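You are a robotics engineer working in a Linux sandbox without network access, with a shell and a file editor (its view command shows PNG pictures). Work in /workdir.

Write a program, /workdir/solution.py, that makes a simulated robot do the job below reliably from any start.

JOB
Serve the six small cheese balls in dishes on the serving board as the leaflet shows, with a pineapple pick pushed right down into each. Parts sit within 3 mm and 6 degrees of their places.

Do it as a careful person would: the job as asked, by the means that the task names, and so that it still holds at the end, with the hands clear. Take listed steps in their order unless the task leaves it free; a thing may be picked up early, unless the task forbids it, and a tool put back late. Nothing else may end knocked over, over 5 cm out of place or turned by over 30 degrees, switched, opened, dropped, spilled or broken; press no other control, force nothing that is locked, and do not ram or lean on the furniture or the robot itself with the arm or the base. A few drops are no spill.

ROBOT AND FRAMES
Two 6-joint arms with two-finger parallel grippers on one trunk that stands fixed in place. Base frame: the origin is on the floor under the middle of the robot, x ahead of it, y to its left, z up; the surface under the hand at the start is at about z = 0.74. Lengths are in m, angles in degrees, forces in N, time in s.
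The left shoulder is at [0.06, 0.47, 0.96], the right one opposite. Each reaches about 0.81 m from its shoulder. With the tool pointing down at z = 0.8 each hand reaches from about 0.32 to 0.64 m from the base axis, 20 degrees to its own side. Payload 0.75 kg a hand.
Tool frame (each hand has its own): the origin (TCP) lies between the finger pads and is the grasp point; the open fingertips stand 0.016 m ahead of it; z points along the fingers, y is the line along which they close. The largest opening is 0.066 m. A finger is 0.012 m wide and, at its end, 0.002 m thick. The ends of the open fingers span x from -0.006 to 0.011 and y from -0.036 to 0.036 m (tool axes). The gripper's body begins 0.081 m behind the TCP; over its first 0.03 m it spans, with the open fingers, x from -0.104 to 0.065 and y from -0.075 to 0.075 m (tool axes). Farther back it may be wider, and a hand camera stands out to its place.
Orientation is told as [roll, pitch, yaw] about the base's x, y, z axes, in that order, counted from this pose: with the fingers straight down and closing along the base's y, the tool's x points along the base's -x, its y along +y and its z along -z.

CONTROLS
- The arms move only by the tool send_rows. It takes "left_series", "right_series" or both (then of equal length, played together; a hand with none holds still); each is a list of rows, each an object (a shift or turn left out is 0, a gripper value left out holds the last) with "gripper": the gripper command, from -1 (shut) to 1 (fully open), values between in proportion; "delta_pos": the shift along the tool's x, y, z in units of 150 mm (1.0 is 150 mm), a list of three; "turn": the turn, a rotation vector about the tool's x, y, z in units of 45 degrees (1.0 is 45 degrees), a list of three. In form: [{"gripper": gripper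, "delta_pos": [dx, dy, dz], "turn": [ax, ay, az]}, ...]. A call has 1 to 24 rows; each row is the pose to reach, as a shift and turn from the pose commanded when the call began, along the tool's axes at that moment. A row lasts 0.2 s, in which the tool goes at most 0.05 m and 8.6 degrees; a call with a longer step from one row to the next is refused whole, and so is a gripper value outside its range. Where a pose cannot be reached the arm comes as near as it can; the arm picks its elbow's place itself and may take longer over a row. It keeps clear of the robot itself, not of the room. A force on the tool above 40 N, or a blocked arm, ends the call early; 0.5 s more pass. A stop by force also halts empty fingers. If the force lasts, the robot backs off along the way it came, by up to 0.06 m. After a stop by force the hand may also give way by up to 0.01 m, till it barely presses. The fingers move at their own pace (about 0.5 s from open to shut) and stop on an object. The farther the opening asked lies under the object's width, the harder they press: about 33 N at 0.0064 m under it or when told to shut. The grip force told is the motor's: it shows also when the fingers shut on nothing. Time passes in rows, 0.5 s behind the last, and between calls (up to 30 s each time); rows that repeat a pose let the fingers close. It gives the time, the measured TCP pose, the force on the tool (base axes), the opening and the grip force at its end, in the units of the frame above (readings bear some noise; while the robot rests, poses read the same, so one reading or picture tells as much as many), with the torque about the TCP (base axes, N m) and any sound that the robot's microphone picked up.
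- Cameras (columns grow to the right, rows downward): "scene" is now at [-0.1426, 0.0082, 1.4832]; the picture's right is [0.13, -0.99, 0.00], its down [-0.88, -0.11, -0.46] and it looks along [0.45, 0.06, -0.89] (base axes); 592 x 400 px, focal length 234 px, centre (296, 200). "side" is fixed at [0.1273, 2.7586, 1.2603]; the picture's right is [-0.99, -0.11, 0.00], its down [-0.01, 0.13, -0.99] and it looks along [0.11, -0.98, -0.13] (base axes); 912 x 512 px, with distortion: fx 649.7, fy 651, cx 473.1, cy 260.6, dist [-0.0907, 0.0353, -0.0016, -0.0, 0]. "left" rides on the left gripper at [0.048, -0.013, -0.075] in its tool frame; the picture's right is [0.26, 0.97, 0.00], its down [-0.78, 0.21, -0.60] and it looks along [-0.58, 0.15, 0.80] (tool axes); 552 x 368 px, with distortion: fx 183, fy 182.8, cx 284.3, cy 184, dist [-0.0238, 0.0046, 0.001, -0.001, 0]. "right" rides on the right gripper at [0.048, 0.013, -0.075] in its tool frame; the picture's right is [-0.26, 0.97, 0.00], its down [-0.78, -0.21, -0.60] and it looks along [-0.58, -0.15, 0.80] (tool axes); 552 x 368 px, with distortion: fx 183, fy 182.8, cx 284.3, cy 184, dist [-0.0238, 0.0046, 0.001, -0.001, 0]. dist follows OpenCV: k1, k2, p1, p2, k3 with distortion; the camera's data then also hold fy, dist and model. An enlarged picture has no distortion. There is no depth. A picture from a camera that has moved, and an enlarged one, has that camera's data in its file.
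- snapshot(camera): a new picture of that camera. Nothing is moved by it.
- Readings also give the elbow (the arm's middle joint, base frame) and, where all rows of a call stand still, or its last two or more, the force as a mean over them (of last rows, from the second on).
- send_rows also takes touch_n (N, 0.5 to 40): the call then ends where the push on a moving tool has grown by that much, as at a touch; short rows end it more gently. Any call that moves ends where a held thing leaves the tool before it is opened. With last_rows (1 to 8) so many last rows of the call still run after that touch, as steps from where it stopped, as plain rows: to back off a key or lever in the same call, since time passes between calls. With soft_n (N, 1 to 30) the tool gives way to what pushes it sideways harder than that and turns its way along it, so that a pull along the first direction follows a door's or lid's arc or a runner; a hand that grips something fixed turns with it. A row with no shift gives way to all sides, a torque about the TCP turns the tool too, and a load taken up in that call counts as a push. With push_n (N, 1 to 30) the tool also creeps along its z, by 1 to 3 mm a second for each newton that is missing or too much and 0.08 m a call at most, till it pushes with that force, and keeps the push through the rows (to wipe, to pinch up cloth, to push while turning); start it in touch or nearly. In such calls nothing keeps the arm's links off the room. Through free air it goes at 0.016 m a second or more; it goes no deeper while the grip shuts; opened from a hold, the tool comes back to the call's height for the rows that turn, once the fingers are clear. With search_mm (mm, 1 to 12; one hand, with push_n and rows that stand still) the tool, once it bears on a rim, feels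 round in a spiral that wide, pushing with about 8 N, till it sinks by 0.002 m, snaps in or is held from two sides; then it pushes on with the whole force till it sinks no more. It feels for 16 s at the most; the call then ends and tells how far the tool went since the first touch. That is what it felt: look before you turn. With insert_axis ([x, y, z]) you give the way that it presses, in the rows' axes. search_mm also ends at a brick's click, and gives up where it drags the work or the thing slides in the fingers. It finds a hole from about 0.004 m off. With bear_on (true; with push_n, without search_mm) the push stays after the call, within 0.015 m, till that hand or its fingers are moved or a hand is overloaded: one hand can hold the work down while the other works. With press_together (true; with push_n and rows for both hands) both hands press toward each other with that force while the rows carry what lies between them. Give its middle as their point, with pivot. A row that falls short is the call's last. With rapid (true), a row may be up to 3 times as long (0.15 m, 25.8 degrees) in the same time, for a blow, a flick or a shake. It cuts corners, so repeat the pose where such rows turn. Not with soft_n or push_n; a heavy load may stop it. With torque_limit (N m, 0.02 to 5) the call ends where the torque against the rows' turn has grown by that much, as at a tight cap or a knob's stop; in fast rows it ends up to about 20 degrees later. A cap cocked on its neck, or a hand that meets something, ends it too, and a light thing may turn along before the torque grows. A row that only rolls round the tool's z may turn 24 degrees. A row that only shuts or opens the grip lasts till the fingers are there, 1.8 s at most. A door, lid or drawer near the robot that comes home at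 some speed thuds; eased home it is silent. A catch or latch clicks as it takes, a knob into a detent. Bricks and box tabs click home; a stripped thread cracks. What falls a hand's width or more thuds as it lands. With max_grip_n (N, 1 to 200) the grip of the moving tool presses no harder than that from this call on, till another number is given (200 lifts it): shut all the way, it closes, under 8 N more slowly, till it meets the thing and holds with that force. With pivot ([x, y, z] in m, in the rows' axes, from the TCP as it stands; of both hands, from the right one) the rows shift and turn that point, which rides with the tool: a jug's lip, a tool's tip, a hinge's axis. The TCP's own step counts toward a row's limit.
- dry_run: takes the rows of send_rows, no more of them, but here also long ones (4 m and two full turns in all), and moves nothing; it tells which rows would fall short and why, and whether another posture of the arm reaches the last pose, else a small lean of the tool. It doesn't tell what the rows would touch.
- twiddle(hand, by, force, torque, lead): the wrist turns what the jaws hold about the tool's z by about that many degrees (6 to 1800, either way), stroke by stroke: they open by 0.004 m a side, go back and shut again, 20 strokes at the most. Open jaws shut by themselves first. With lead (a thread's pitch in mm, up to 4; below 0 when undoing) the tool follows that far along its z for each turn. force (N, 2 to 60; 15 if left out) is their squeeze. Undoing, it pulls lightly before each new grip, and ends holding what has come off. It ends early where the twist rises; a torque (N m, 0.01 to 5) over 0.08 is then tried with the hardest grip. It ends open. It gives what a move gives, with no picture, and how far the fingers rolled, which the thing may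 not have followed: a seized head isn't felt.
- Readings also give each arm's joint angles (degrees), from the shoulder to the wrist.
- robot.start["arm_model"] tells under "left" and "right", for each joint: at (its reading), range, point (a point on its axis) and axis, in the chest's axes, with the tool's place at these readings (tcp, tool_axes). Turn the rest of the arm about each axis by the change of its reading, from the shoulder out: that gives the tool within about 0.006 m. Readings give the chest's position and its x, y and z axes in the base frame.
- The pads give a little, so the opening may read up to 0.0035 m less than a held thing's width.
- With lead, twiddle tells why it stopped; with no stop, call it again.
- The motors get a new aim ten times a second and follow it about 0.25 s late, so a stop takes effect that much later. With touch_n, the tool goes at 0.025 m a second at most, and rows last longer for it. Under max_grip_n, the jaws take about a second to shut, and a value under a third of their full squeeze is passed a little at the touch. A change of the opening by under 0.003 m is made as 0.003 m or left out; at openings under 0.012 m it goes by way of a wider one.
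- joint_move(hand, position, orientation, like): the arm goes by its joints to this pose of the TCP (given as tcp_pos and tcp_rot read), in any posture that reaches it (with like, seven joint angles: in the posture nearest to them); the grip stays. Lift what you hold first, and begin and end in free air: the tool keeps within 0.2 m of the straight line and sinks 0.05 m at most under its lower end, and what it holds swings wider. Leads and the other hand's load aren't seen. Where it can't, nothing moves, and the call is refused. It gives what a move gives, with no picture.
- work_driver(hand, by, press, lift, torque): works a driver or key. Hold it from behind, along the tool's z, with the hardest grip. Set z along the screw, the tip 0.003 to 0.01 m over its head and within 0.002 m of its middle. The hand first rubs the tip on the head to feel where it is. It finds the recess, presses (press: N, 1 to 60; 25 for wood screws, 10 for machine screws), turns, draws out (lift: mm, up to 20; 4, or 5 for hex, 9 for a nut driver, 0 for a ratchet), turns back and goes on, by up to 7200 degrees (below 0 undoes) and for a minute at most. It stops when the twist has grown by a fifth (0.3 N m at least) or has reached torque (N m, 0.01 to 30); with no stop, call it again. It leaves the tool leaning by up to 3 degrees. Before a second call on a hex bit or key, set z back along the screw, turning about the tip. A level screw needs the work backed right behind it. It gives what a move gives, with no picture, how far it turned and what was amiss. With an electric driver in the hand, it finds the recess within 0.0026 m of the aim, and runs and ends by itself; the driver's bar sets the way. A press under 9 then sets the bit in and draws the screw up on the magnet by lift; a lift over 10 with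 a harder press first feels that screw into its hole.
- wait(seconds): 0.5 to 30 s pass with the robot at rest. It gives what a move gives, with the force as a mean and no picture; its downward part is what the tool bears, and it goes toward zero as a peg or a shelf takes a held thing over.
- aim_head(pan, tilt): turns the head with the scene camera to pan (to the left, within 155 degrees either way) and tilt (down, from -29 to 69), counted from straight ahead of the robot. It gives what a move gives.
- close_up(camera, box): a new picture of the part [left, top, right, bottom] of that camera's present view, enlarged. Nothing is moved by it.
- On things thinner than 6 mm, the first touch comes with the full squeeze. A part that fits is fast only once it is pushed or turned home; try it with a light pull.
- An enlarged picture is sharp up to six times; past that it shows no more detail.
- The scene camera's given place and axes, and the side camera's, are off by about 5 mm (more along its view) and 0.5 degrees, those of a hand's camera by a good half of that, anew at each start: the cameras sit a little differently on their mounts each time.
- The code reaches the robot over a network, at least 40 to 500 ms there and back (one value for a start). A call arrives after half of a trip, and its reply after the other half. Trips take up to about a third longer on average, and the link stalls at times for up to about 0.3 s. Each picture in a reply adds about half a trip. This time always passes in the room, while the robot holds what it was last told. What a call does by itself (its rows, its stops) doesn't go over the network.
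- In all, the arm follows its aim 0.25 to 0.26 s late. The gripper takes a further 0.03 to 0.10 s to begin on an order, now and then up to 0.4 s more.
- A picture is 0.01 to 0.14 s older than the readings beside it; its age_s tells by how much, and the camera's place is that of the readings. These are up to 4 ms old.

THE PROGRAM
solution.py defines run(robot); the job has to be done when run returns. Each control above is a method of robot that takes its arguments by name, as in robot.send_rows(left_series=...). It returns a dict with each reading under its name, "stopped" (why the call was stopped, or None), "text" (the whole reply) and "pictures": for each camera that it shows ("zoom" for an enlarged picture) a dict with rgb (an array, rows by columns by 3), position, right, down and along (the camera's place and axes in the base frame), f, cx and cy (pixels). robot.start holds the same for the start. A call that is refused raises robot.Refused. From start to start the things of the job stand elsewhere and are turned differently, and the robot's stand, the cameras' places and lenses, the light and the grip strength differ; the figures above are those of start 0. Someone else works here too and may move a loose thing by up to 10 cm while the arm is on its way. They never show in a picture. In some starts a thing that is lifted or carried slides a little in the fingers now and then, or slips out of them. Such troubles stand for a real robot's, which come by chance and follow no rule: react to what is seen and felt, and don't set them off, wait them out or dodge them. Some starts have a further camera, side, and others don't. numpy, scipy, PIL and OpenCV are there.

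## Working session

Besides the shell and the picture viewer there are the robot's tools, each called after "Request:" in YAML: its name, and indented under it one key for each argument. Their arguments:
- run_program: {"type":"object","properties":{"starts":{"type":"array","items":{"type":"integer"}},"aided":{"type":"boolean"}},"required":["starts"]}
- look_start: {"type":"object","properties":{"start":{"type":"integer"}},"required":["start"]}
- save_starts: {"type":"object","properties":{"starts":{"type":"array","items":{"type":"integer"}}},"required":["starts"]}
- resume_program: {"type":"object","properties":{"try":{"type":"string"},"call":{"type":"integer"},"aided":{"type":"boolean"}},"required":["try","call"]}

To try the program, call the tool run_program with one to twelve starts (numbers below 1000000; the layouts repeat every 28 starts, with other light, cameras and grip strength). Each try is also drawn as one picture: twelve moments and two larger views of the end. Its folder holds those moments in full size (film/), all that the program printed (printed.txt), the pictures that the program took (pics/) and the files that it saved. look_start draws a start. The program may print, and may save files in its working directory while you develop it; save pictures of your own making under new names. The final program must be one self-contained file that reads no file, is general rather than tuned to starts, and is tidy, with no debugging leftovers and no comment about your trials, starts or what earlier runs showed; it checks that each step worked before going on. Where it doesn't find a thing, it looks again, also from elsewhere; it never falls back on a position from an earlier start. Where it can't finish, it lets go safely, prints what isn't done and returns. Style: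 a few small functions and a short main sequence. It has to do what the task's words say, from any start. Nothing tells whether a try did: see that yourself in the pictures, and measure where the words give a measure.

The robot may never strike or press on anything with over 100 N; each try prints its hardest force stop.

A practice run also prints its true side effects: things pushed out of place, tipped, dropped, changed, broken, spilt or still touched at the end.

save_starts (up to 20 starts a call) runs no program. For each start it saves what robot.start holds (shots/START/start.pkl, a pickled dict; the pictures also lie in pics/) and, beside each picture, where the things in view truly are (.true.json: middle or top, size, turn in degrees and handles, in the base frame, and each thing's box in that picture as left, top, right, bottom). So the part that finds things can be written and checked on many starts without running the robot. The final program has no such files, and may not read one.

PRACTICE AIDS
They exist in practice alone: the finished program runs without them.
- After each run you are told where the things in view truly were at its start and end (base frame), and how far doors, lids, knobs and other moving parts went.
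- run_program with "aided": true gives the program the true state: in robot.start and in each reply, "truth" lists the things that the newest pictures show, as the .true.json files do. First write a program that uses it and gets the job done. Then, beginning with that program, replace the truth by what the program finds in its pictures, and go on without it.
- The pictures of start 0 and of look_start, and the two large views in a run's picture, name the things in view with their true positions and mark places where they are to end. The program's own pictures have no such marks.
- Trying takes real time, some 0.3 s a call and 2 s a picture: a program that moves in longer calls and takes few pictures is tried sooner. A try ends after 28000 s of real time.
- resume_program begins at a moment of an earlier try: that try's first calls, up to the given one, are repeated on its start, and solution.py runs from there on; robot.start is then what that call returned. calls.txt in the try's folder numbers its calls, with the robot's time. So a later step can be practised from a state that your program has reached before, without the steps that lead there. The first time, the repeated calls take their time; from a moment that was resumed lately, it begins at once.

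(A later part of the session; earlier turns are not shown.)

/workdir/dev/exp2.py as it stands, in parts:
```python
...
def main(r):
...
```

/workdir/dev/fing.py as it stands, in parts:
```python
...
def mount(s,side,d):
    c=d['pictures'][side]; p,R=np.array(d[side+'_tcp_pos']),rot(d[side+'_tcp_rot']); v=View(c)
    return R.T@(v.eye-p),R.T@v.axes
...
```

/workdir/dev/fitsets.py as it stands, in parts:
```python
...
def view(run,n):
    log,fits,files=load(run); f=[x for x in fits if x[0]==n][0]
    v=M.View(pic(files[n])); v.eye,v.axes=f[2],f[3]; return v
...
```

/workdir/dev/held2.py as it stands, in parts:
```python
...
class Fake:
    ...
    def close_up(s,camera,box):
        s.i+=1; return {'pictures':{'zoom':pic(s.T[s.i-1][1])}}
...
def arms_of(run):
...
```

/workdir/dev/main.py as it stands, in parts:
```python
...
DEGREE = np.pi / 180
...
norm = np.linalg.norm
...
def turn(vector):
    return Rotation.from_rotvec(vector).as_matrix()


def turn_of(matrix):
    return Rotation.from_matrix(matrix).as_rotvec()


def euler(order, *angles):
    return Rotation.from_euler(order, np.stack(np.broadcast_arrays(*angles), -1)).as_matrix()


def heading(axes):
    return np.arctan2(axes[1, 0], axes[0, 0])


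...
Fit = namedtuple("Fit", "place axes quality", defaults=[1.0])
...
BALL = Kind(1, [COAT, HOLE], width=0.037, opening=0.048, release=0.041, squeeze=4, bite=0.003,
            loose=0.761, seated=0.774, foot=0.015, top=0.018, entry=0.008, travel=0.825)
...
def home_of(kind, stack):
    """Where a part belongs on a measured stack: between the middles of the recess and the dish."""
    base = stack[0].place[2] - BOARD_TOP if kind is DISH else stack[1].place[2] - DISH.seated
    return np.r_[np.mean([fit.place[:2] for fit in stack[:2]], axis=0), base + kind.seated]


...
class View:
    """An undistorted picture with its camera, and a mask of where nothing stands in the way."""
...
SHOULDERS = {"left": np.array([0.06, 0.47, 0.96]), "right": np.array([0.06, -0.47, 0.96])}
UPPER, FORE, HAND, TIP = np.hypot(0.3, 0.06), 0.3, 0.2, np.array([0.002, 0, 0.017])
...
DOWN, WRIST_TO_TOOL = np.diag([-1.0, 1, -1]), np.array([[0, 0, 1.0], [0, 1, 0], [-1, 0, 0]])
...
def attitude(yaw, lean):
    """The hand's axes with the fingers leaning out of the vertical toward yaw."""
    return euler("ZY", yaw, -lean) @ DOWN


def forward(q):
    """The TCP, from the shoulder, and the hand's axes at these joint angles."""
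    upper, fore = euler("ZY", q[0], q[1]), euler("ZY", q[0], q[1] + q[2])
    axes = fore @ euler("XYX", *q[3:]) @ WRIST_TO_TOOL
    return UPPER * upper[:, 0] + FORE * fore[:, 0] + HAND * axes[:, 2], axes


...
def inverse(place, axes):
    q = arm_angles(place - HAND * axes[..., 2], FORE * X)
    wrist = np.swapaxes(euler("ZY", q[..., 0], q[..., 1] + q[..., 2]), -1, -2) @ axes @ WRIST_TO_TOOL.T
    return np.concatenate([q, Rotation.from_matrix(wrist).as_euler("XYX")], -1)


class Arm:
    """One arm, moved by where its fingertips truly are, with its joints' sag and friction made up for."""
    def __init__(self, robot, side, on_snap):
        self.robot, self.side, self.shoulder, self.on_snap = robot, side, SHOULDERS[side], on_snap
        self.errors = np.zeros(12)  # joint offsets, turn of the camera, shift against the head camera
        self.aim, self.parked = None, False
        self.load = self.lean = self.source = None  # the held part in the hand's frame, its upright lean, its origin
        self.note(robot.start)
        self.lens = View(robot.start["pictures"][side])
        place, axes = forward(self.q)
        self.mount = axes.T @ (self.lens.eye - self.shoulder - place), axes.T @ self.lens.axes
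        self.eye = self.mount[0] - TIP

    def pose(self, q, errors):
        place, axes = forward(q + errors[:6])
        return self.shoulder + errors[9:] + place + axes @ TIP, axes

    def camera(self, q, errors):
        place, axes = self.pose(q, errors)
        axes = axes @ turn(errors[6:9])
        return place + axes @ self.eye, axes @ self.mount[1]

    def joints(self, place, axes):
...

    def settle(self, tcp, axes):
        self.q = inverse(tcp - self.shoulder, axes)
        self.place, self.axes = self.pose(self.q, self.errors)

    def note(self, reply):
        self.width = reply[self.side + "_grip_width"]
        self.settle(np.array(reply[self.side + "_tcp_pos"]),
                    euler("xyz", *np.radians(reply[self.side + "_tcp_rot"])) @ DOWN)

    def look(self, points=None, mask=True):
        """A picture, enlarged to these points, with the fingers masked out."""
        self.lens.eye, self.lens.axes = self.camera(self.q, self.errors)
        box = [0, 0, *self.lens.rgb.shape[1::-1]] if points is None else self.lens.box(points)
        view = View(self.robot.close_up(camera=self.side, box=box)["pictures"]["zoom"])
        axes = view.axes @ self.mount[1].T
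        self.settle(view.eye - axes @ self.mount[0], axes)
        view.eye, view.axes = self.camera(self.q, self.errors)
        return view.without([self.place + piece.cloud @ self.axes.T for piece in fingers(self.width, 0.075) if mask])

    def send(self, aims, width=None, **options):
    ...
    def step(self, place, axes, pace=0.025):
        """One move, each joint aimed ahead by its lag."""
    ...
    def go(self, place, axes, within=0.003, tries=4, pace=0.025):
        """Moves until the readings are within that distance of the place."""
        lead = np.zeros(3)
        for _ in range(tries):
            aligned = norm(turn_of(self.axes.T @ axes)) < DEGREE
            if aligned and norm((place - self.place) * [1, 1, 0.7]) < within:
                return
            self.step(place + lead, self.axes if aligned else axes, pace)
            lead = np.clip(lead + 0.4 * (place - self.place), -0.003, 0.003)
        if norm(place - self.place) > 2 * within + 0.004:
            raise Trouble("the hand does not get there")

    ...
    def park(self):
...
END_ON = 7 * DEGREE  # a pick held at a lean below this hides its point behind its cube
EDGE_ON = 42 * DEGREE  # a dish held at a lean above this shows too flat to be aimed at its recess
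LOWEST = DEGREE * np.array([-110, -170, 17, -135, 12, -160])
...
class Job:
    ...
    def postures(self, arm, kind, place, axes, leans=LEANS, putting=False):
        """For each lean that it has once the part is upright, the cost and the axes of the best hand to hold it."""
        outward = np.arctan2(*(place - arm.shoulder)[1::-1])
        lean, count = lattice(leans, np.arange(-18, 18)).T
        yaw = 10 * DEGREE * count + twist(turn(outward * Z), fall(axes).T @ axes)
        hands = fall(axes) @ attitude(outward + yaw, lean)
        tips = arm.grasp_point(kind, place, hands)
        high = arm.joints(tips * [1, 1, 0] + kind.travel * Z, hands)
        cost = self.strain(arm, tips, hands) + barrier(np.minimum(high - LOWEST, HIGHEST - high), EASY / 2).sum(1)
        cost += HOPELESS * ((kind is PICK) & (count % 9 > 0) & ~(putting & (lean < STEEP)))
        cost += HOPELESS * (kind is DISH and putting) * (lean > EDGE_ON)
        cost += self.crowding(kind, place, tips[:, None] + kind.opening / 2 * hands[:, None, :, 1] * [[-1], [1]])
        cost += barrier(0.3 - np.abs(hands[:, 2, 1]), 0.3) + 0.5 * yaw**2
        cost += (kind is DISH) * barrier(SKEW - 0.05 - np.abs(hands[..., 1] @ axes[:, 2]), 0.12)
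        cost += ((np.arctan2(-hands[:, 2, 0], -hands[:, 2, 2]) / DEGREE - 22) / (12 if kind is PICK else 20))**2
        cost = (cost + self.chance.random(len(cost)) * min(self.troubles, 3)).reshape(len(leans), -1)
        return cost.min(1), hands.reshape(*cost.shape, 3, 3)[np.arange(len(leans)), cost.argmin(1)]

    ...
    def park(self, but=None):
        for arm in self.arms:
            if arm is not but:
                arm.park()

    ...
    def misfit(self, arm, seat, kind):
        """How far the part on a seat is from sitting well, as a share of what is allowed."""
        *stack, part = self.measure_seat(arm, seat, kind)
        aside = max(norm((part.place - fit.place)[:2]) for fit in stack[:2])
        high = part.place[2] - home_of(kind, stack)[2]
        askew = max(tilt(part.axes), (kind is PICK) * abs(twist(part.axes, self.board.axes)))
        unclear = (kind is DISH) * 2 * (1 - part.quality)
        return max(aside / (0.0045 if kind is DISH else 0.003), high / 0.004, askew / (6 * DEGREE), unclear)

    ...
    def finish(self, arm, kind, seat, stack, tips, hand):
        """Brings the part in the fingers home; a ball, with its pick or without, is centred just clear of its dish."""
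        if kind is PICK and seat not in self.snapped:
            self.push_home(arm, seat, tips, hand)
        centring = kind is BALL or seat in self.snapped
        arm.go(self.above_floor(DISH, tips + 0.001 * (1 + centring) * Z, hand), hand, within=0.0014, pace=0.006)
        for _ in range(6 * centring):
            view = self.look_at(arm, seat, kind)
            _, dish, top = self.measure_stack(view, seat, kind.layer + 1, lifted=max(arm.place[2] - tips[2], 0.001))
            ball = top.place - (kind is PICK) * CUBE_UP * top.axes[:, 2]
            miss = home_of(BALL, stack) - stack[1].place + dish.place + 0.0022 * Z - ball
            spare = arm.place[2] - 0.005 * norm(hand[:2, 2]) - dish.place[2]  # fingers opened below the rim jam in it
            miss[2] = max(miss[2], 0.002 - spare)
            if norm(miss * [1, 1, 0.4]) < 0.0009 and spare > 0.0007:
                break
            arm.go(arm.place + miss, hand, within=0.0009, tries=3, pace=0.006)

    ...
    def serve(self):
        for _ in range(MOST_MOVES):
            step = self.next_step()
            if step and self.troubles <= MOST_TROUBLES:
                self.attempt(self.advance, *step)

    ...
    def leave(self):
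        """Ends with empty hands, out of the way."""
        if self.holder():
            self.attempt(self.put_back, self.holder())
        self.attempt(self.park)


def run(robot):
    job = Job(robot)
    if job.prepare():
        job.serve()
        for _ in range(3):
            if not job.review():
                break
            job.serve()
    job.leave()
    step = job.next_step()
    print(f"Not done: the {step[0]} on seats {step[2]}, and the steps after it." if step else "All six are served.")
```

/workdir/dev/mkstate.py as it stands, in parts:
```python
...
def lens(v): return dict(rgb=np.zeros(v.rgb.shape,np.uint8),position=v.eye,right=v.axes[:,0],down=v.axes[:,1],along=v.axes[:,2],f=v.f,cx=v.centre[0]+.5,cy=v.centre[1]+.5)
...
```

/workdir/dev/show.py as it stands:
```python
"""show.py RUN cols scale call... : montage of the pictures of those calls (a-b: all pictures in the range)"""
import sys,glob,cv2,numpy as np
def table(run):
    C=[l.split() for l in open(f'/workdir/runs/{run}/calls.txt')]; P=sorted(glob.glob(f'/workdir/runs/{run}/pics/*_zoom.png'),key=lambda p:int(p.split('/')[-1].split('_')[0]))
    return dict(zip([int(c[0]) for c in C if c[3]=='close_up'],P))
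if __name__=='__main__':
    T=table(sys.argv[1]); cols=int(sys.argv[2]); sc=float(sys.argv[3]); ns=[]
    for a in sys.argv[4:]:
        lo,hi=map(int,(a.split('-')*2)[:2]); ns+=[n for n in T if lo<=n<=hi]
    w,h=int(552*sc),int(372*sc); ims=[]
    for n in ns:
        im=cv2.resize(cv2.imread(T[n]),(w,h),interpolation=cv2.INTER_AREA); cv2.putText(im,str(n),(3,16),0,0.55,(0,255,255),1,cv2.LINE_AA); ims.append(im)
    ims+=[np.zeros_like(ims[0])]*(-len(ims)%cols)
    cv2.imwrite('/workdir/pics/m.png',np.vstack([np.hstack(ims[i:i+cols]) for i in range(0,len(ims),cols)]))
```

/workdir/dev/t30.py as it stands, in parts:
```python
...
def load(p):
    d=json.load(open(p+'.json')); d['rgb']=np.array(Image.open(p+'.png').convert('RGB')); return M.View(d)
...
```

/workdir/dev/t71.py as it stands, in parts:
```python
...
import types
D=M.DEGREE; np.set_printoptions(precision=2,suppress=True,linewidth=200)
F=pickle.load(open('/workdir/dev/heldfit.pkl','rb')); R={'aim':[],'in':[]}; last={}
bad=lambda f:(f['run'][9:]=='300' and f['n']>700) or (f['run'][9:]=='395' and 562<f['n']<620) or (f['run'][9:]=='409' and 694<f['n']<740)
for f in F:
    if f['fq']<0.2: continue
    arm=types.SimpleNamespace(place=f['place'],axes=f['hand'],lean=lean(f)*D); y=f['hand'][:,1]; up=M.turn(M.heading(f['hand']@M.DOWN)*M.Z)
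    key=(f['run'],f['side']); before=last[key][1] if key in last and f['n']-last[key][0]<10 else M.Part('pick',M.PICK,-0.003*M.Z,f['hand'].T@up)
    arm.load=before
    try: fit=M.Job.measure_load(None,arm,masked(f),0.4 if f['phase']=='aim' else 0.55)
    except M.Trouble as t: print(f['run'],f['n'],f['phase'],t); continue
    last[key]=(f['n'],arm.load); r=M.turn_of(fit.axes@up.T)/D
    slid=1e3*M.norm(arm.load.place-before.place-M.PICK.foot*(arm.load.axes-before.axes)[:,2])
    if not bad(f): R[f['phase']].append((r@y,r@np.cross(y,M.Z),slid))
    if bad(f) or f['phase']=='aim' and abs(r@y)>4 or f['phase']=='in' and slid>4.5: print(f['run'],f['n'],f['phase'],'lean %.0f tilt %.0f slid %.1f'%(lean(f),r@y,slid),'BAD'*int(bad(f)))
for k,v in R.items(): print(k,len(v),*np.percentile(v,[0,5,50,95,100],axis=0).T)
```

```bash
cd /workdir/dev; sed -n '984,994p' ../runs/035_start422/calls.txt; cat > mk_dbg.py <<'EOF'
from held2 import *
job,r=arms_of('035_start422')
state=dict(arms=[(a.errors.tolist(),a.eye.tolist()) for a in job.arms],board=[job.board.place.tolist(),job.board.axes.tolist()],leaflet=[job.leaflet.place.tolist(),job.leaflet.axes.tolist()],mounts=[[m.tolist() for m in a.mount] for a in job.arms])
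pickle.dump(state,open('s422.pkl','wb'))
EOF
timeout 500 python3 mk_dbg.py; ls *.py | grep -i -E 'resum|harn|dbg|mk' 
```

```text
984 1765.0 s close_up
985 1765.3 s close_up
986 1768.7 s send_rows
987 1773.1 s send_rows
988 1777.5 s send_rows
989 1778.3 s joint_move
990 1778.4 s close_up
991 1783.0 s close_up
992 1783.5 s close_up
993 1785.2 s close_up
994 1794.6 s send_rows
harness.py
mk_dbg.py
mkstate.py
```

```bash
cd /workdir/dev; cat > mk_dbg2.py <<'EOF'
import pickle,sys
s=open('main.py').read(); st=pickle.load(open('s422.pkl','rb'))
old="            if norm(miss * [1, 1, 0.4]) < 0.0009 and spare > 0.0007:\n"
assert s.count(old)==1
s=s.replace(old,"            print('c',seat,arm.side[0],'hand',U(arm,arm.place-dish.place),'d-r',U(arm,stack[1].place-stack[0].place)[:2],'b-d',U(arm,ball-dish.place),'miss',U(arm,miss),'spare %.1f'%(1e3*spare))\n"+old)
old="            self.step(place + lead, self.axes if aligned else axes, pace)\n"
s=s.replace(old,old+"            if within == 0.0009: print('     step left',U(self,place-self.place))\n")
old="        high = part.place[2] - home_of(kind, stack)[2]\n"
s=s.replace(old,old+"        print('check',seat,'d-r',U(arm,stack[1].place-stack[0].place)[:2],'p-d',U(arm,part.place-stack[1].place)[:2],'aside %.1f'%(1e3*aside))\n")
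s=s[:s.index('def run(robot):')]+f'''
np.set_printoptions(precision=1,suppress=True)
def U(arm,v): return 1e3*v@turn(heading(arm.axes@DOWN)*Z)
STATE={st!r}
def run(robot):
    class R:
        def __getattr__(s,k): return getattr(robot,k)
    r=R(); pics={{s:robot.snapshot(camera=s)["pictures"][s] for s in SHOULDERS}}
    r.start=dict(robot.wait(seconds=0.5)); r.start["pictures"]=pics
    job=Job(r)
    for a,(e,eye) in zip(job.arms,STATE['arms']): a.errors=np.array(e); a.eye=np.array(eye); a.note(r.start)
    job.board=Fit(*map(np.array,STATE['board'])); job.leaflet=Fit(*map(np.array,STATE['leaflet']))
    job.lens=View(robot.close_up(camera="scene", box=[0, 0, 592, 400])["pictures"]["zoom"])
    job.layers=[2]*6
    job.serve(); job.leave(); print(job.layers)
'''
open('/workdir/solution.py','w').write(s)
EOF
python3 mk_dbg2.py; python3 -c "import ast;ast.parse(open('/workdir/solution.py').read())"
```

```text
(no output)
```

Request:
resume_program:
  try: "035_start422"
  call: 989

```text
start 422: the program ran to its end; ended at 2706 s after 575 calls; force stops 0; side effects: none; picture: runs/036_start422/film.png
truly, at the start (base frame, m): serving board middle [0.45, 0.07, 0.749], turned 0.0 degrees; tasting dish middle [0.286, 0.372, 0.749], turned -61.0 degrees; pecan cheese ball middle [0.327, -0.2, 0.762], turned -91.0 degrees; tasting dish middle [0.288, 0.215, 0.749], turned 163.0 degrees; chive cheese ball middle [0.399, -0.202, 0.762], turned -91.0 degrees; tasting dish middle [0.406, 0.443, 0.749], turned 170.0 degrees; paprika cheese ball middle [0.326, -0.268, 0.762], turned -91.0 degrees; tasting dish middle [0.404, 0.294, 0.749], turned -5.0 degrees; paprika cheese ball middle [0.324, -0.336, 0.762], turned -91.0 degrees; tasting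 dish middle [0.507, 0.427, 0.749], turned -107.0 degrees; pecan cheese ball middle [0.396, -0.338, 0.762], turned -91.0 degrees; tasting dish middle [0.591, 0.21, 0.749], turned -29.0 degrees; chive cheese ball middle [0.398, -0.27, 0.762], turned -91.0 degrees; pineapple pick middle [0.558, -0.113, 0.775], turned -101.0 degrees; pineapple pick middle [0.549, -0.158, 0.775], turned -101.0 degrees; pineapple pick middle [0.54, -0.202, 0.775], turned -101.0 degrees
truly, at the end (base frame, m): serving board middle [0.451, 0.069, 0.749], turned -1.0 degrees; tasting dish middle [0.5, 0.106, 0.76], turned -22.0 degrees; pecan cheese ball middle [0.421, 0.106, 0.775], turned -112.0 degrees; tasting dish middle [0.421, 0.03, 0.76], turned -151.0 degrees; chive cheese ball middle [0.499, 0.105, 0.775], turned -31.0 degrees; tasting dish middle [0.344, 0.031, 0.76], turned 166.0 degrees; paprika cheese ball middle [0.345, 0.107, 0.775], turned 56.0 degrees; tasting dish middle [0.421, 0.106, 0.76], turned 15.0 degrees; paprika cheese ball middle [0.497, 0.031, 0.775], turned -118.0 degrees; tasting dish middle [0.497, 0.031, 0.76], turned -34.0 degrees; pecan cheese ball middle [0.344, 0.031, 0.775], turned -17.0 degrees; tasting dish middle [0.345, 0.107, 0.76], turned -34.0 degrees; chive cheese ball middle [0.421, 0.028, 0.775], turned -25.0 degrees; pineapple pick middle [0.344, 0.031, 0.805], turned -90.0 degrees; pineapple pick middle [0.345, 0.107, 0.805], turned 0.0 degrees; pineapple pick middle [0.421, 0.028, 0.805], turned 0.0 degrees
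.2] miss [ 2.2  1.4 -1. ] spare 27.1
     step left [ 0.5  1.9 -0.2]
     step left [-0.5 -0.3  0.3]
c 1 r hand [ 1.  1. 27.] d-r [-1.1 -0.8] b-d [-1.2  0.4  6.1] miss [ 1.8 -0.1  1.1] spare 24.9
     step left [0.2 1.1 0.4]
     step left [-0.6  0.3  0.4]
check 1 d-r [-1.  -1.1] p-d [ 0.5 -0.1] aside 1.3
c 0 r hand [-2.4 -0.1 27.2] d-r [-0.9 -1.4] b-d [-1.1 -0.4  5.7] miss [1.6 1.1 1.5] spare 25.5
     step left [0.9 0.4 0.9]
     step left [-0.9  1.8 -2. ]
     step left [-0.4 -0.3  0.8]
c 0 r hand [-1.9  1.  26.9] d-r [-0.9 -1.4] b-d [-0.8  0.5  5.8] miss [1.2 0.2 1.4] spare 25.2
     step left [ 1.2 -0.   0.7]
     step left [0.4 0.2 0.5]
c 0 r hand [-3.   0.8 27.1] d-r [-0.9 -1.4] b-d [-1.6  0.3  6. ] miss [2.  0.4 1.2] spare 25.4
     step left [ 0.8  1.3 -0.1]
     step left [-0.9  0.1  0.3]
     step left [ 0.2  0.  -0.2]
c 0 r hand [-2.7  1.  27.4] d-r [-0.9 -1.4] b-d [-1.5  0.6  6.1] miss [2.  0.1 1.1] spare 25.7
     step left [ 1.2 -0.1  0.5]
     step left [ 1.1 -0.   0.7]
     step left [-0.1  0.5  0.3]
c 0 r hand [-2.4  0.2 27.2] d-r [-0.9 -1.4] b-d [-1.4 -0.3  6.1] miss [1.9 1.  1.1] spare 25.5
     step left [-0.1  1.  -0.2]
     step left [-0.   0.8 -0.2]
c 0 r hand [-2.4  0.2 27.4] d-r [-0.9 -1.4] b-d [-1.2 -0.2  6.1] miss [1.7 0.9 1.1] spare 25.7
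     step left [0.6 0.9 0.9]
     step left [-0.6 -0.5 -0. ]
check 0 d-r [-1.3 -1.4] p-d [-1.   1.2] aside 2.3
c 0 r hand [-0.2 -0.4 26.4] d-r [-2.2 -1.2] b-d [ 0.3 -0.6  6.5] miss [0.8 1.2 0.7] spare 24.6
     step left [-1.   0.7 -0.7]
     step left [-0.5  0.6  0.4]
c 0 r hand [-1.  -0.  25.7] d-r [-2.2 -1.2] b-d [-0.6 -0.3  5.9] miss [1.7 0.9 1.3] spare 24.0
     step left [-0.5  0.7 -0.1]
c 0 r hand [-0.6  0.1 26.3] d-r [-2.2 -1.2] b-d [-0.1 -0.2  6.3] miss [1.2 0.8 0.9] spare 24.5
     step left [-0.8  0.7  0.1]
     step left [-0.3  1.2 -0.2]
     step left [-0.3 -0.  -0.3]
c 0 r hand [-0.8  0.8 26.5] d-r [-2.2 -1.2] b-d [-0.   0.3  6.3] miss [1.1 0.3 0.9] spare 24.8
     step left [ 0.2  0.5 -0. ]
c 0 r hand [-1.5  0.4 26.3] d-r [-2.2 -1.2] b-d [-1.  -0.1  6.2] miss [2.1 0.8 1. ] spare 24.6
     step left [1.2 0.9 0.4]
     step left [ 0.3 -0.5  0.5]
c 0 r hand [-1.   1.6 25.9] d-r [-2.2 -1.2] b-d [-0.7  1.4  6.3] miss [ 1.7 -0.7  0.9] spare 24.2
     step left [ 0.5 -0.4 -0. ]
check 0 d-r [-2.1 -0.9] p-d [-1.   0.9] aside 3.2
c 0 r hand [ 0.2  0.7 27.4] d-r [-1.1 -1.4] b-d [1.  0.4 7.2] miss [-0.4  0.3  0. ] spare 25.7
check 0 d-r [-1.2 -1.4] p-d [0.7 0.1] aside 1.3
[3, 3, 3, 3, 3, 3]
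```

```bash
cd /workdir; cp dev/main_v12.py solution.py
```

```text
(no output)
```

```bash
cd /workdir/dev; cat > mk_dbg3.py <<'EOF'
import pickle,sys
s=open('main.py').read(); st=pickle.load(open('s422.pkl','rb'))
s=s[:s.index('def run(robot):')]+f'''
np.set_printoptions(precision=2,suppress=True,linewidth=200)
STATE={st!r}
def rel(reply,pic,side):
    p=np.array(reply[side+"_tcp_pos"]); a=euler("xyz",*np.radians(reply[side+"_tcp_rot"]))@DOWN; v=View(pic)
    m=np.array(STATE['mounts'][side=='right'][1])
    return 1e3*a.T@(v.eye-p), turn_of(a.T@v.axes@m.T)/DEGREE
def run(robot):
    class R:
        def __getattr__(s,k): return getattr(robot,k)
    r=R(); pics={{s:robot.snapshot(camera=s)["pictures"][s] for s in SHOULDERS}}
    r.start=dict(robot.wait(seconds=0.5)); r.start["pictures"]=pics
    job=Job(r); arm=job.arms[1]
    print('mount of the try',1e3*np.array(STATE['mounts'][1][0]),'now',1e3*arm.mount[0])
    for a,(e,eye) in zip(job.arms,STATE['arms']): a.errors=np.array(e); a.eye=np.array(eye); a.note(r.start)
    arm.park(); last=[None]; send=robot.send_rows
    def rec(**k): last[0]=send(**k); return last[0]
    r.send_rows=rec
    for place,yaw in (([0.35,-0.2,0.9],30),([0.35,0.02,0.9],48),([0.352,0.021,0.9],48),([0.354,0.022,0.9],48),([0.352,0.021,0.9],48)):
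        arm.step(np.array(place),attitude(yaw*DEGREE,20*DEGREE))
        z=robot.close_up(camera='right',box=[0,0,552,368]); w=robot.wait(seconds=1); z2=robot.close_up(camera='right',box=[0,0,552,368])
        print(place,'move/zoom',*rel(last[0],z['pictures']['zoom'],'right'),'| wait/zoom',*rel(w,z2['pictures']['zoom'],'right'),'| drift',1e3*(np.array(w['right_tcp_pos'])-last[0]['right_tcp_pos']),1e3*(np.array(z2['pictures']['zoom']['position'])-z['pictures']['zoom']['position']))
    print(list(z),list(last[0]['pictures']))
'''
open('/workdir/solution.py','w').write(s)
EOF
python3 mk_dbg3.py; python3 -c "import ast;ast.parse(open('/workdir/solution.py').read())"
```

```text
(no output)
```

Request:
resume_program:
  try: "035_start422"
  call: 989

```text
start 422: the program ran to its end; ended at 1804 s after 25 calls; force stops 0; side effects: none; picture: runs/037_start422/film.png
truly, at the start (base frame, m): serving board middle [0.45, 0.07, 0.749], turned 0.0 degrees; tasting dish middle [0.286, 0.372, 0.749], turned -61.0 degrees; pecan cheese ball middle [0.327, -0.2, 0.762], turned -91.0 degrees; tasting dish middle [0.288, 0.215, 0.749], turned 163.0 degrees; chive cheese ball middle [0.399, -0.202, 0.762], turned -91.0 degrees; tasting dish middle [0.406, 0.443, 0.749], turned 170.0 degrees; paprika cheese ball middle [0.326, -0.268, 0.762], turned -91.0 degrees; tasting dish middle [0.404, 0.294, 0.749], turned -5.0 degrees; paprika cheese ball middle [0.324, -0.336, 0.762], turned -91.0 degrees; tasting dish middle [0.507, 0.427, 0.749], turned -107.0 degrees; pecan cheese ball middle [0.396, -0.338, 0.762], turned -91.0 degrees; tasting dish middle [0.591, 0.21, 0.749], turned -29.0 degrees; chive cheese ball middle [0.398, -0.27, 0.762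], turned -91.0 degrees; pineapple pick middle [0.558, -0.113, 0.775], turned -101.0 degrees; pineapple pick middle [0.549, -0.158, 0.775], turned -101.0 degrees; pineapple pick middle [0.54, -0.202, 0.775], turned -101.0 degrees
truly, at the end (base frame, m): serving board middle [0.451, 0.069, 0.749], turned -1.0 degrees; tasting dish middle [0.501, 0.106, 0.76], turned -22.0 degrees; pecan cheese ball middle [0.421, 0.106, 0.775], turned -112.0 degrees; tasting dish middle [0.422, 0.031, 0.76], turned -151.0 degrees; chive cheese ball middle [0.5, 0.107, 0.775], turned -30.0 degrees; tasting dish middle [0.344, 0.031, 0.76], turned 165.0 degrees; paprika cheese ball middle [0.344, 0.106, 0.775], turned 56.0 degrees; tasting dish middle [0.421, 0.106, 0.76], turned 15.0 degrees; paprika cheese ball middle [0.497, 0.03, 0.775], turned -118.0 degrees; tasting dish middle [0.497, 0.031, 0.76], turned -34.0 degrees; pecan cheese ball middle [0.343, 0.029, 0.775], turned -11.0 degrees; tasting dish middle [0.345, 0.107, 0.76], turned -33.0 degrees; chive cheese ball middle [0.421, 0.031, 0.775], turned -25.0 degrees; pineapple pick middle [0.558, -0.113, 0.775], turned -101.0 degrees; pineapple pick middle [0.549, -0.158, 0.775], turned -101.0 degrees; pineapple pick middle [0.54, -0.202, 0.775], turned -101.0 degrees
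mount of the try [ 47.58  13.29 -74.02] now [ 47.35  11.95 -74.05]
[0.35, -0.2, 0.9] move/zoom [ 48.09  11.32 -73.97] [ 0.09 -0.14  0.02] | wait/zoom [ 48.09  11.32 -73.97] [ 0.09 -0.16  0.02] | drift [0.1 0.  0.1] [0.1 0.  0.1]
[0.35, 0.02, 0.9] move/zoom [ 48.56  11.35 -73.86] [ 0.12 -0.1   0.05] | wait/zoom [ 48.57  11.22 -73.87] [ 0.09 -0.09 -0.03] | drift [ 0.  -0.1  0. ] [ 0.  -0.1  0. ]
[0.352, 0.021, 0.9] move/zoom [ 48.43  11.19 -73.74] [ 0.15 -0.11 -0.  ] | wait/zoom [ 48.47  11.2  -73.78] [ 0.14 -0.06  0.  ] | drift [0.2 0.2 0.3] [0.1 0.1 0.2]
[0.354, 0.022, 0.9] move/zoom [ 48.4   11.21 -74.17] [ 0.14 -0.05 -0.06] | wait/zoom [ 48.5   11.28 -74.1 ] [ 0.15 -0.07 -0.06] | drift [0.1 0.  0.3] [0.  0.  0.2]
[0.352, 0.021, 0.9] move/zoom [ 48.37  11.33 -73.9 ] [ 0.17 -0.08  0.01] | wait/zoom [ 48.37  11.33 -73.9 ] [ 0.18 -0.08  0.  ] | drift [-0.1 -0.1  0. ] [-0.1 -0.1  0. ]
['stopped', 'text', '0.97 times; it has an f, cx and cy of its own', 'pictures'] []
```

```bash
cd /workdir; cp dev/main_v12.py solution.py
```

```text
(no output)
```

```bash
cd /workdir/dev; cat > mk_dbg4.py <<'EOF'
s=open('main.py').read()
s=s[:s.index('def run(robot):')]+'''
np.set_printoptions(precision=2,suppress=True,linewidth=200)
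def run(robot):
    last=[None]
    class R:
        def __getattr__(s,k): return getattr(robot,k)
        def send_rows(s,**k): last[0]=robot.send_rows(**k); return last[0]
    r=R(); pics={s:robot.snapshot(camera=s)["pictures"][s] for s in SHOULDERS}
    r.start=dict(robot.wait(seconds=0.5)); r.start["pictures"]=pics
    job=Job(r); job.park()
    for arm in job.arms:
        g=np.sign(arm.shoulder[1]); A,B,W=[],[],[]
        for x,y,z,yaw,lean in ((.35,.3,.9,0,10),(.35,.3,.85,0,10),(.35,.3,.85,50,20),(.45,.25,.85,-40,25),(.55,.25,.87,20,30),(.45,.1,.9,40,20),(.35,0,.9,50,20),(.35,0,.86,50,20),(.35,0,.88,90,25),(.4,0,.88,10,35)):
            arm.step(np.array([x,g*y,z]),attitude(-g*yaw*DEGREE,lean*DEGREE))
            v=View(robot.close_up(camera=arm.side,box=[0,0,552,368])['pictures']['zoom']); rp=last[0]
            a=euler("xyz",*np.radians(rp[arm.side+"_tcp_rot"]))@DOWN
            A.append(np.c_[a,np.eye(3)]); B.append(1e3*(v.eye-rp[arm.side+"_tcp_pos"])); W.append(turn_of(v.axes@arm.mount[1].T@a.T)/DEGREE)
        arm.park()
        x=np.linalg.lstsq(np.vstack(A),np.concatenate(B),rcond=None)[0]; print(arm.side,'mount',x[:3],'base shift',x[3:])
        for a,b,w in zip(A,B,W): print('  in hand',a[:,:3].T@b,'residual',b-a@x,'turn',w)
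'''
open('/workdir/solution.py','w').write(s)
EOF
python3 mk_dbg4.py; python3 -c "import ast;ast.parse(open('/workdir/solution.py').read())"
```

```text
(no output)
```

Request:
resume_program:
  try: "035_start422"
  call: 989

```text
start 422: the program ran to its end; ended at 1889 s after 57 calls; force stops 0; side effects: none; picture: runs/038_start422/film.png
truly, at the start (base frame, m): serving board middle [0.45, 0.07, 0.749], turned 0.0 degrees; tasting dish middle [0.286, 0.372, 0.749], turned -61.0 degrees; pecan cheese ball middle [0.327, -0.2, 0.762], turned -91.0 degrees; tasting dish middle [0.288, 0.215, 0.749], turned 163.0 degrees; chive cheese ball middle [0.399, -0.202, 0.762], turned -91.0 degrees; tasting dish middle [0.406, 0.443, 0.749], turned 170.0 degrees; paprika cheese ball middle [0.326, -0.268, 0.762], turned -91.0 degrees; tasting dish middle [0.404, 0.294, 0.749], turned -5.0 degrees; paprika cheese ball middle [0.324, -0.336, 0.762], turned -91.0 degrees; tasting dish middle [0.507, 0.427, 0.749], turned -107.0 degrees; pecan cheese ball middle [0.396, -0.338, 0.762], turned -91.0 degrees; tasting dish middle [0.591, 0.21, 0.749], turned -29.0 degrees; chive cheese ball middle [0.398, -0.27, 0.762], turned -91.0 degrees; pineapple pick middle [0.558, -0.113, 0.775], turned -101.0 degrees; pineapple pick middle [0.549, -0.158, 0.775], turned -101.0 degrees; pineapple pick middle [0.54, -0.202, 0.775], turned -101.0 degrees
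truly, at the end (base frame, m): serving board middle [0.451, 0.069, 0.749], turned -1.0 degrees; tasting dish middle [0.501, 0.106, 0.76], turned -22.0 degrees; pecan cheese ball middle [0.421, 0.106, 0.775], turned -112.0 degrees; tasting dish middle [0.422, 0.031, 0.76], turned -151.0 degrees; chive cheese ball middle [0.5, 0.107, 0.775], turned -30.0 degrees; tasting dish middle [0.344, 0.031, 0.76], turned 165.0 degrees; paprika cheese ball middle [0.344, 0.106, 0.775], turned 56.0 degrees; tasting dish middle [0.421, 0.106, 0.76], turned 15.0 degrees; paprika cheese ball middle [0.497, 0.03, 0.775], turned -118.0 degrees; tasting dish middle [0.497, 0.031, 0.76], turned -34.0 degrees; pecan cheese ball middle [0.343, 0.029, 0.775], turned -11.0 degrees; tasting dish middle [0.345, 0.107, 0.76], turned -33.0 degrees; chive cheese ball middle [0.421, 0.031, 0.775], turned -25.0 degrees; pineapple pick middle [0.558, -0.113, 0.775], turned -101.0 degrees; pineapple pick middle [0.549, -0.158, 0.775], turned -101.0 degrees; pineapple pick middle [0.54, -0.202, 0.775], turned -101.0 degrees
left mount [ 48.05 -12.83 -74.68] base shift [0.45 0.14 0.34]
  in hand [ 47.39 -12.51 -75.18] residual [0.11 0.17 0.26] turn [-0.04  0.06  0.01]
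  in hand [ 47.6  -12.33 -74.89] residual [-0.05  0.36 -0.07] turn [-0.01 -0.03  0.04]
  in hand [ 47.83 -12.21 -74.81] residual [ 0.12  0.13 -0.15] turn [ 0.01 -0.09  0.06]
  in hand [ 47.61 -13.09 -75.01] residual [-0.08 -0.18  0.13] turn [-0.13 -0.03  0.03]
  in hand [ 47.68 -12.56 -74.62] residual [-0.03 -0.01 -0.22] turn [ 0.   -0.02  0.08]
  in hand [ 47.66 -12.62 -74.9 ] residual [-0.09 -0.17 -0.01] turn [-0.03 -0.05  0.07]
  in hand [ 47.91 -12.3  -74.98] residual [-0.03  0.18 -0.02] turn [0.02 0.01 0.07]
  in hand [ 47.41 -12.57 -74.98] residual [ 0.06 -0.36  0.15] turn [ 0.07 -0.01  0.04]
  in hand [ 48.16 -12.49 -75.04] residual [-0.12  0.11 -0.06] turn [ 0.05 -0.14  0.09]
  in hand [ 47.4  -12.82 -74.61] residual [ 0.12 -0.23 -0.03] turn [-0.04  0.06  0.07]
right mount [ 47.98  12.9  -75.03] base shift [ 1.09 -0.87 -1.24]
  in hand [ 47.12  11.98 -73.42] residual [ 0.04 -0.05 -0.2 ] turn [-0.05 -0.04 -0.04]
  in hand [ 46.96  11.93 -73.86] residual [ 0.12 -0.1   0.27] turn [-0.01  0.04  0.05]
  in hand [ 48.38  11.52 -74.06] residual [-0.06 -0.05  0.19] turn [-0.13  0.05  0.02]
  in hand [ 47.59  12.99 -73.18] residual [-0.17  0.22 -0.28] turn [ 0.02 -0.05 -0.04]
  in hand [ 47.82  11.58 -73.85] residual [ 0.04 -0.12  0.3 ] turn [-0.11  0.09  0.04]
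  in hand [ 48.02  11.81 -73.66] residual [-0.06  0.31 -0.06] turn [ 0.02 -0.16 -0.05]
  in hand [ 48.42  11.41 -73.76] residual [ 0.06 -0.07 -0.1 ] turn [-0.12 -0.01 -0.04]
  in hand [ 48.58  11.36 -73.78] residual [ 0.   -0.22 -0.13] turn [-0.11 -0.03  0.05]
  in hand [ 49.33  11.94 -74.15] residual [-0.13  0.02 -0.13] turn [-0.24 -0.12 -0.02]
  in hand [ 47.71  11.89 -73.52] residual [0.15 0.06 0.15] turn [-0.05  0.05 -0.06]
```

```bash
cd /workdir; cp dev/main_v12.py solution.py
```

```text
(no output)
```

```bash
cd /workdir; python3 - <<'EOF'
p='dev/main.py'; s=open(p).read()
def sub(old,new):
    global s
    assert s.count(old)==1,old
    s=s.replace(old,new)
sub('''        self.lens = View(robot.start["pictures"][side])
        place, axes = forward(self.q)
        self.mount = axes.T @ (self.lens.eye - self.shoulder - place), axes.T @ self.lens.axes
        self.eye = self.mount[0] - TIP
''','''        self.lens = View(robot.start["pictures"][side])
        self.eye, self.mount = self.axes.T @ (self.lens.eye - self.place), self.axes.T @ self.lens.axes
''')
sub('axes @ self.mount[1]\n','axes @ self.mount\n')
sub('''    def settle(self, tcp, axes):
        self.q = inverse(tcp - self.shoulder, axes)
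        self.place, self.axes = self.pose(self.q, self.errors)

    def note(self, reply):
        self.width = reply[self.side + "_grip_width"]
        self.settle(np.array(reply[self.side + "_tcp_pos"]),
                    euler("xyz", *np.radians(reply[self.side + "_tcp_rot"])) @ DOWN)
''','''    def note(self, reply):
        tcp, angles, self.width = (reply[self.side + key] for key in ("_tcp_pos", "_tcp_rot", "_grip_width"))
        self.q = inverse(tcp - self.shoulder, euler("xyz", *np.radians(angles)) @ DOWN)
        self.place, self.axes = self.pose(self.q, self.errors)
''')
sub('''        """A picture, enlarged to these points, with the fingers masked out."""''',
    '''        """A picture, enlarged to these points, with the fingers masked out; placed by the readings that steer."""''')
sub('''        axes = view.axes @ self.mount[1].T
        self.settle(view.eye - axes @ self.mount[0], axes)
        view.eye, view.axes = self.camera(self.q, self.errors)
''','''        view.eye, view.axes = self.lens.eye, self.lens.axes
''')
sub('''def forward(q):''','''def lean_of(axes):
    return np.arctan2(-axes[..., 2, 0], -axes[..., 2, 2])


def forward(q):''')
sub('np.arctan2(-hands[:, 2, 0], -hands[:, 2, 2]) / DEGREE','lean_of(hands) / DEGREE')
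sub('# a dish held at a lean above this shows too flat to be aimed at its recess','# from a lean above this, a dish shows too flat to aim it or to centre a ball in it')
sub('        centring = kind is BALL or seat in self.snapped\n','        centring = (kind is BALL or seat in self.snapped) and lean_of(hand) < EDGE_ON\n')
open(p,'w').write(s)
EOF
grep -n 'mount\|settle' dev/main.py; awk 'length>120' dev/main.py; cd dev; python3 - <<'EOF'
import pickle,types,numpy as np,main as M, main_v12 as O
st=pickle.load(open('/workdir/shots/0/start.pkl','rb')); r=types.SimpleNamespace(start=st)
for side in M.SHOULDERS:
    a,b=M.Arm(r,side,None),O.Arm(r,side,None); print(type(st[side+'_tcp_pos']),np.abs(a.eye-b.eye).max(),np.abs(a.mount-b.mount[1]).max())
print(M.lean_of(M.attitude(0.4,0.8)), range(6*((True) and M.lean_of(M.attitude(0.4,0.3))<M.EDGE_ON)))
EOF
cd ..; cp dev/main.py dev/main_v13.py; cp dev/main.py solution.py
```

```text
524:        self.eye, self.mount = self.axes.T @ (self.lens.eye - self.place), self.axes.T @ self.lens.axes
533:        return place + axes @ self.eye, axes @ self.mount
<class 'list'> 4.85722573273506e-17 0.0
<class 'list'> 1.249000902703301e-16 0.0
0.7999999999999999 range(0, 6)
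```

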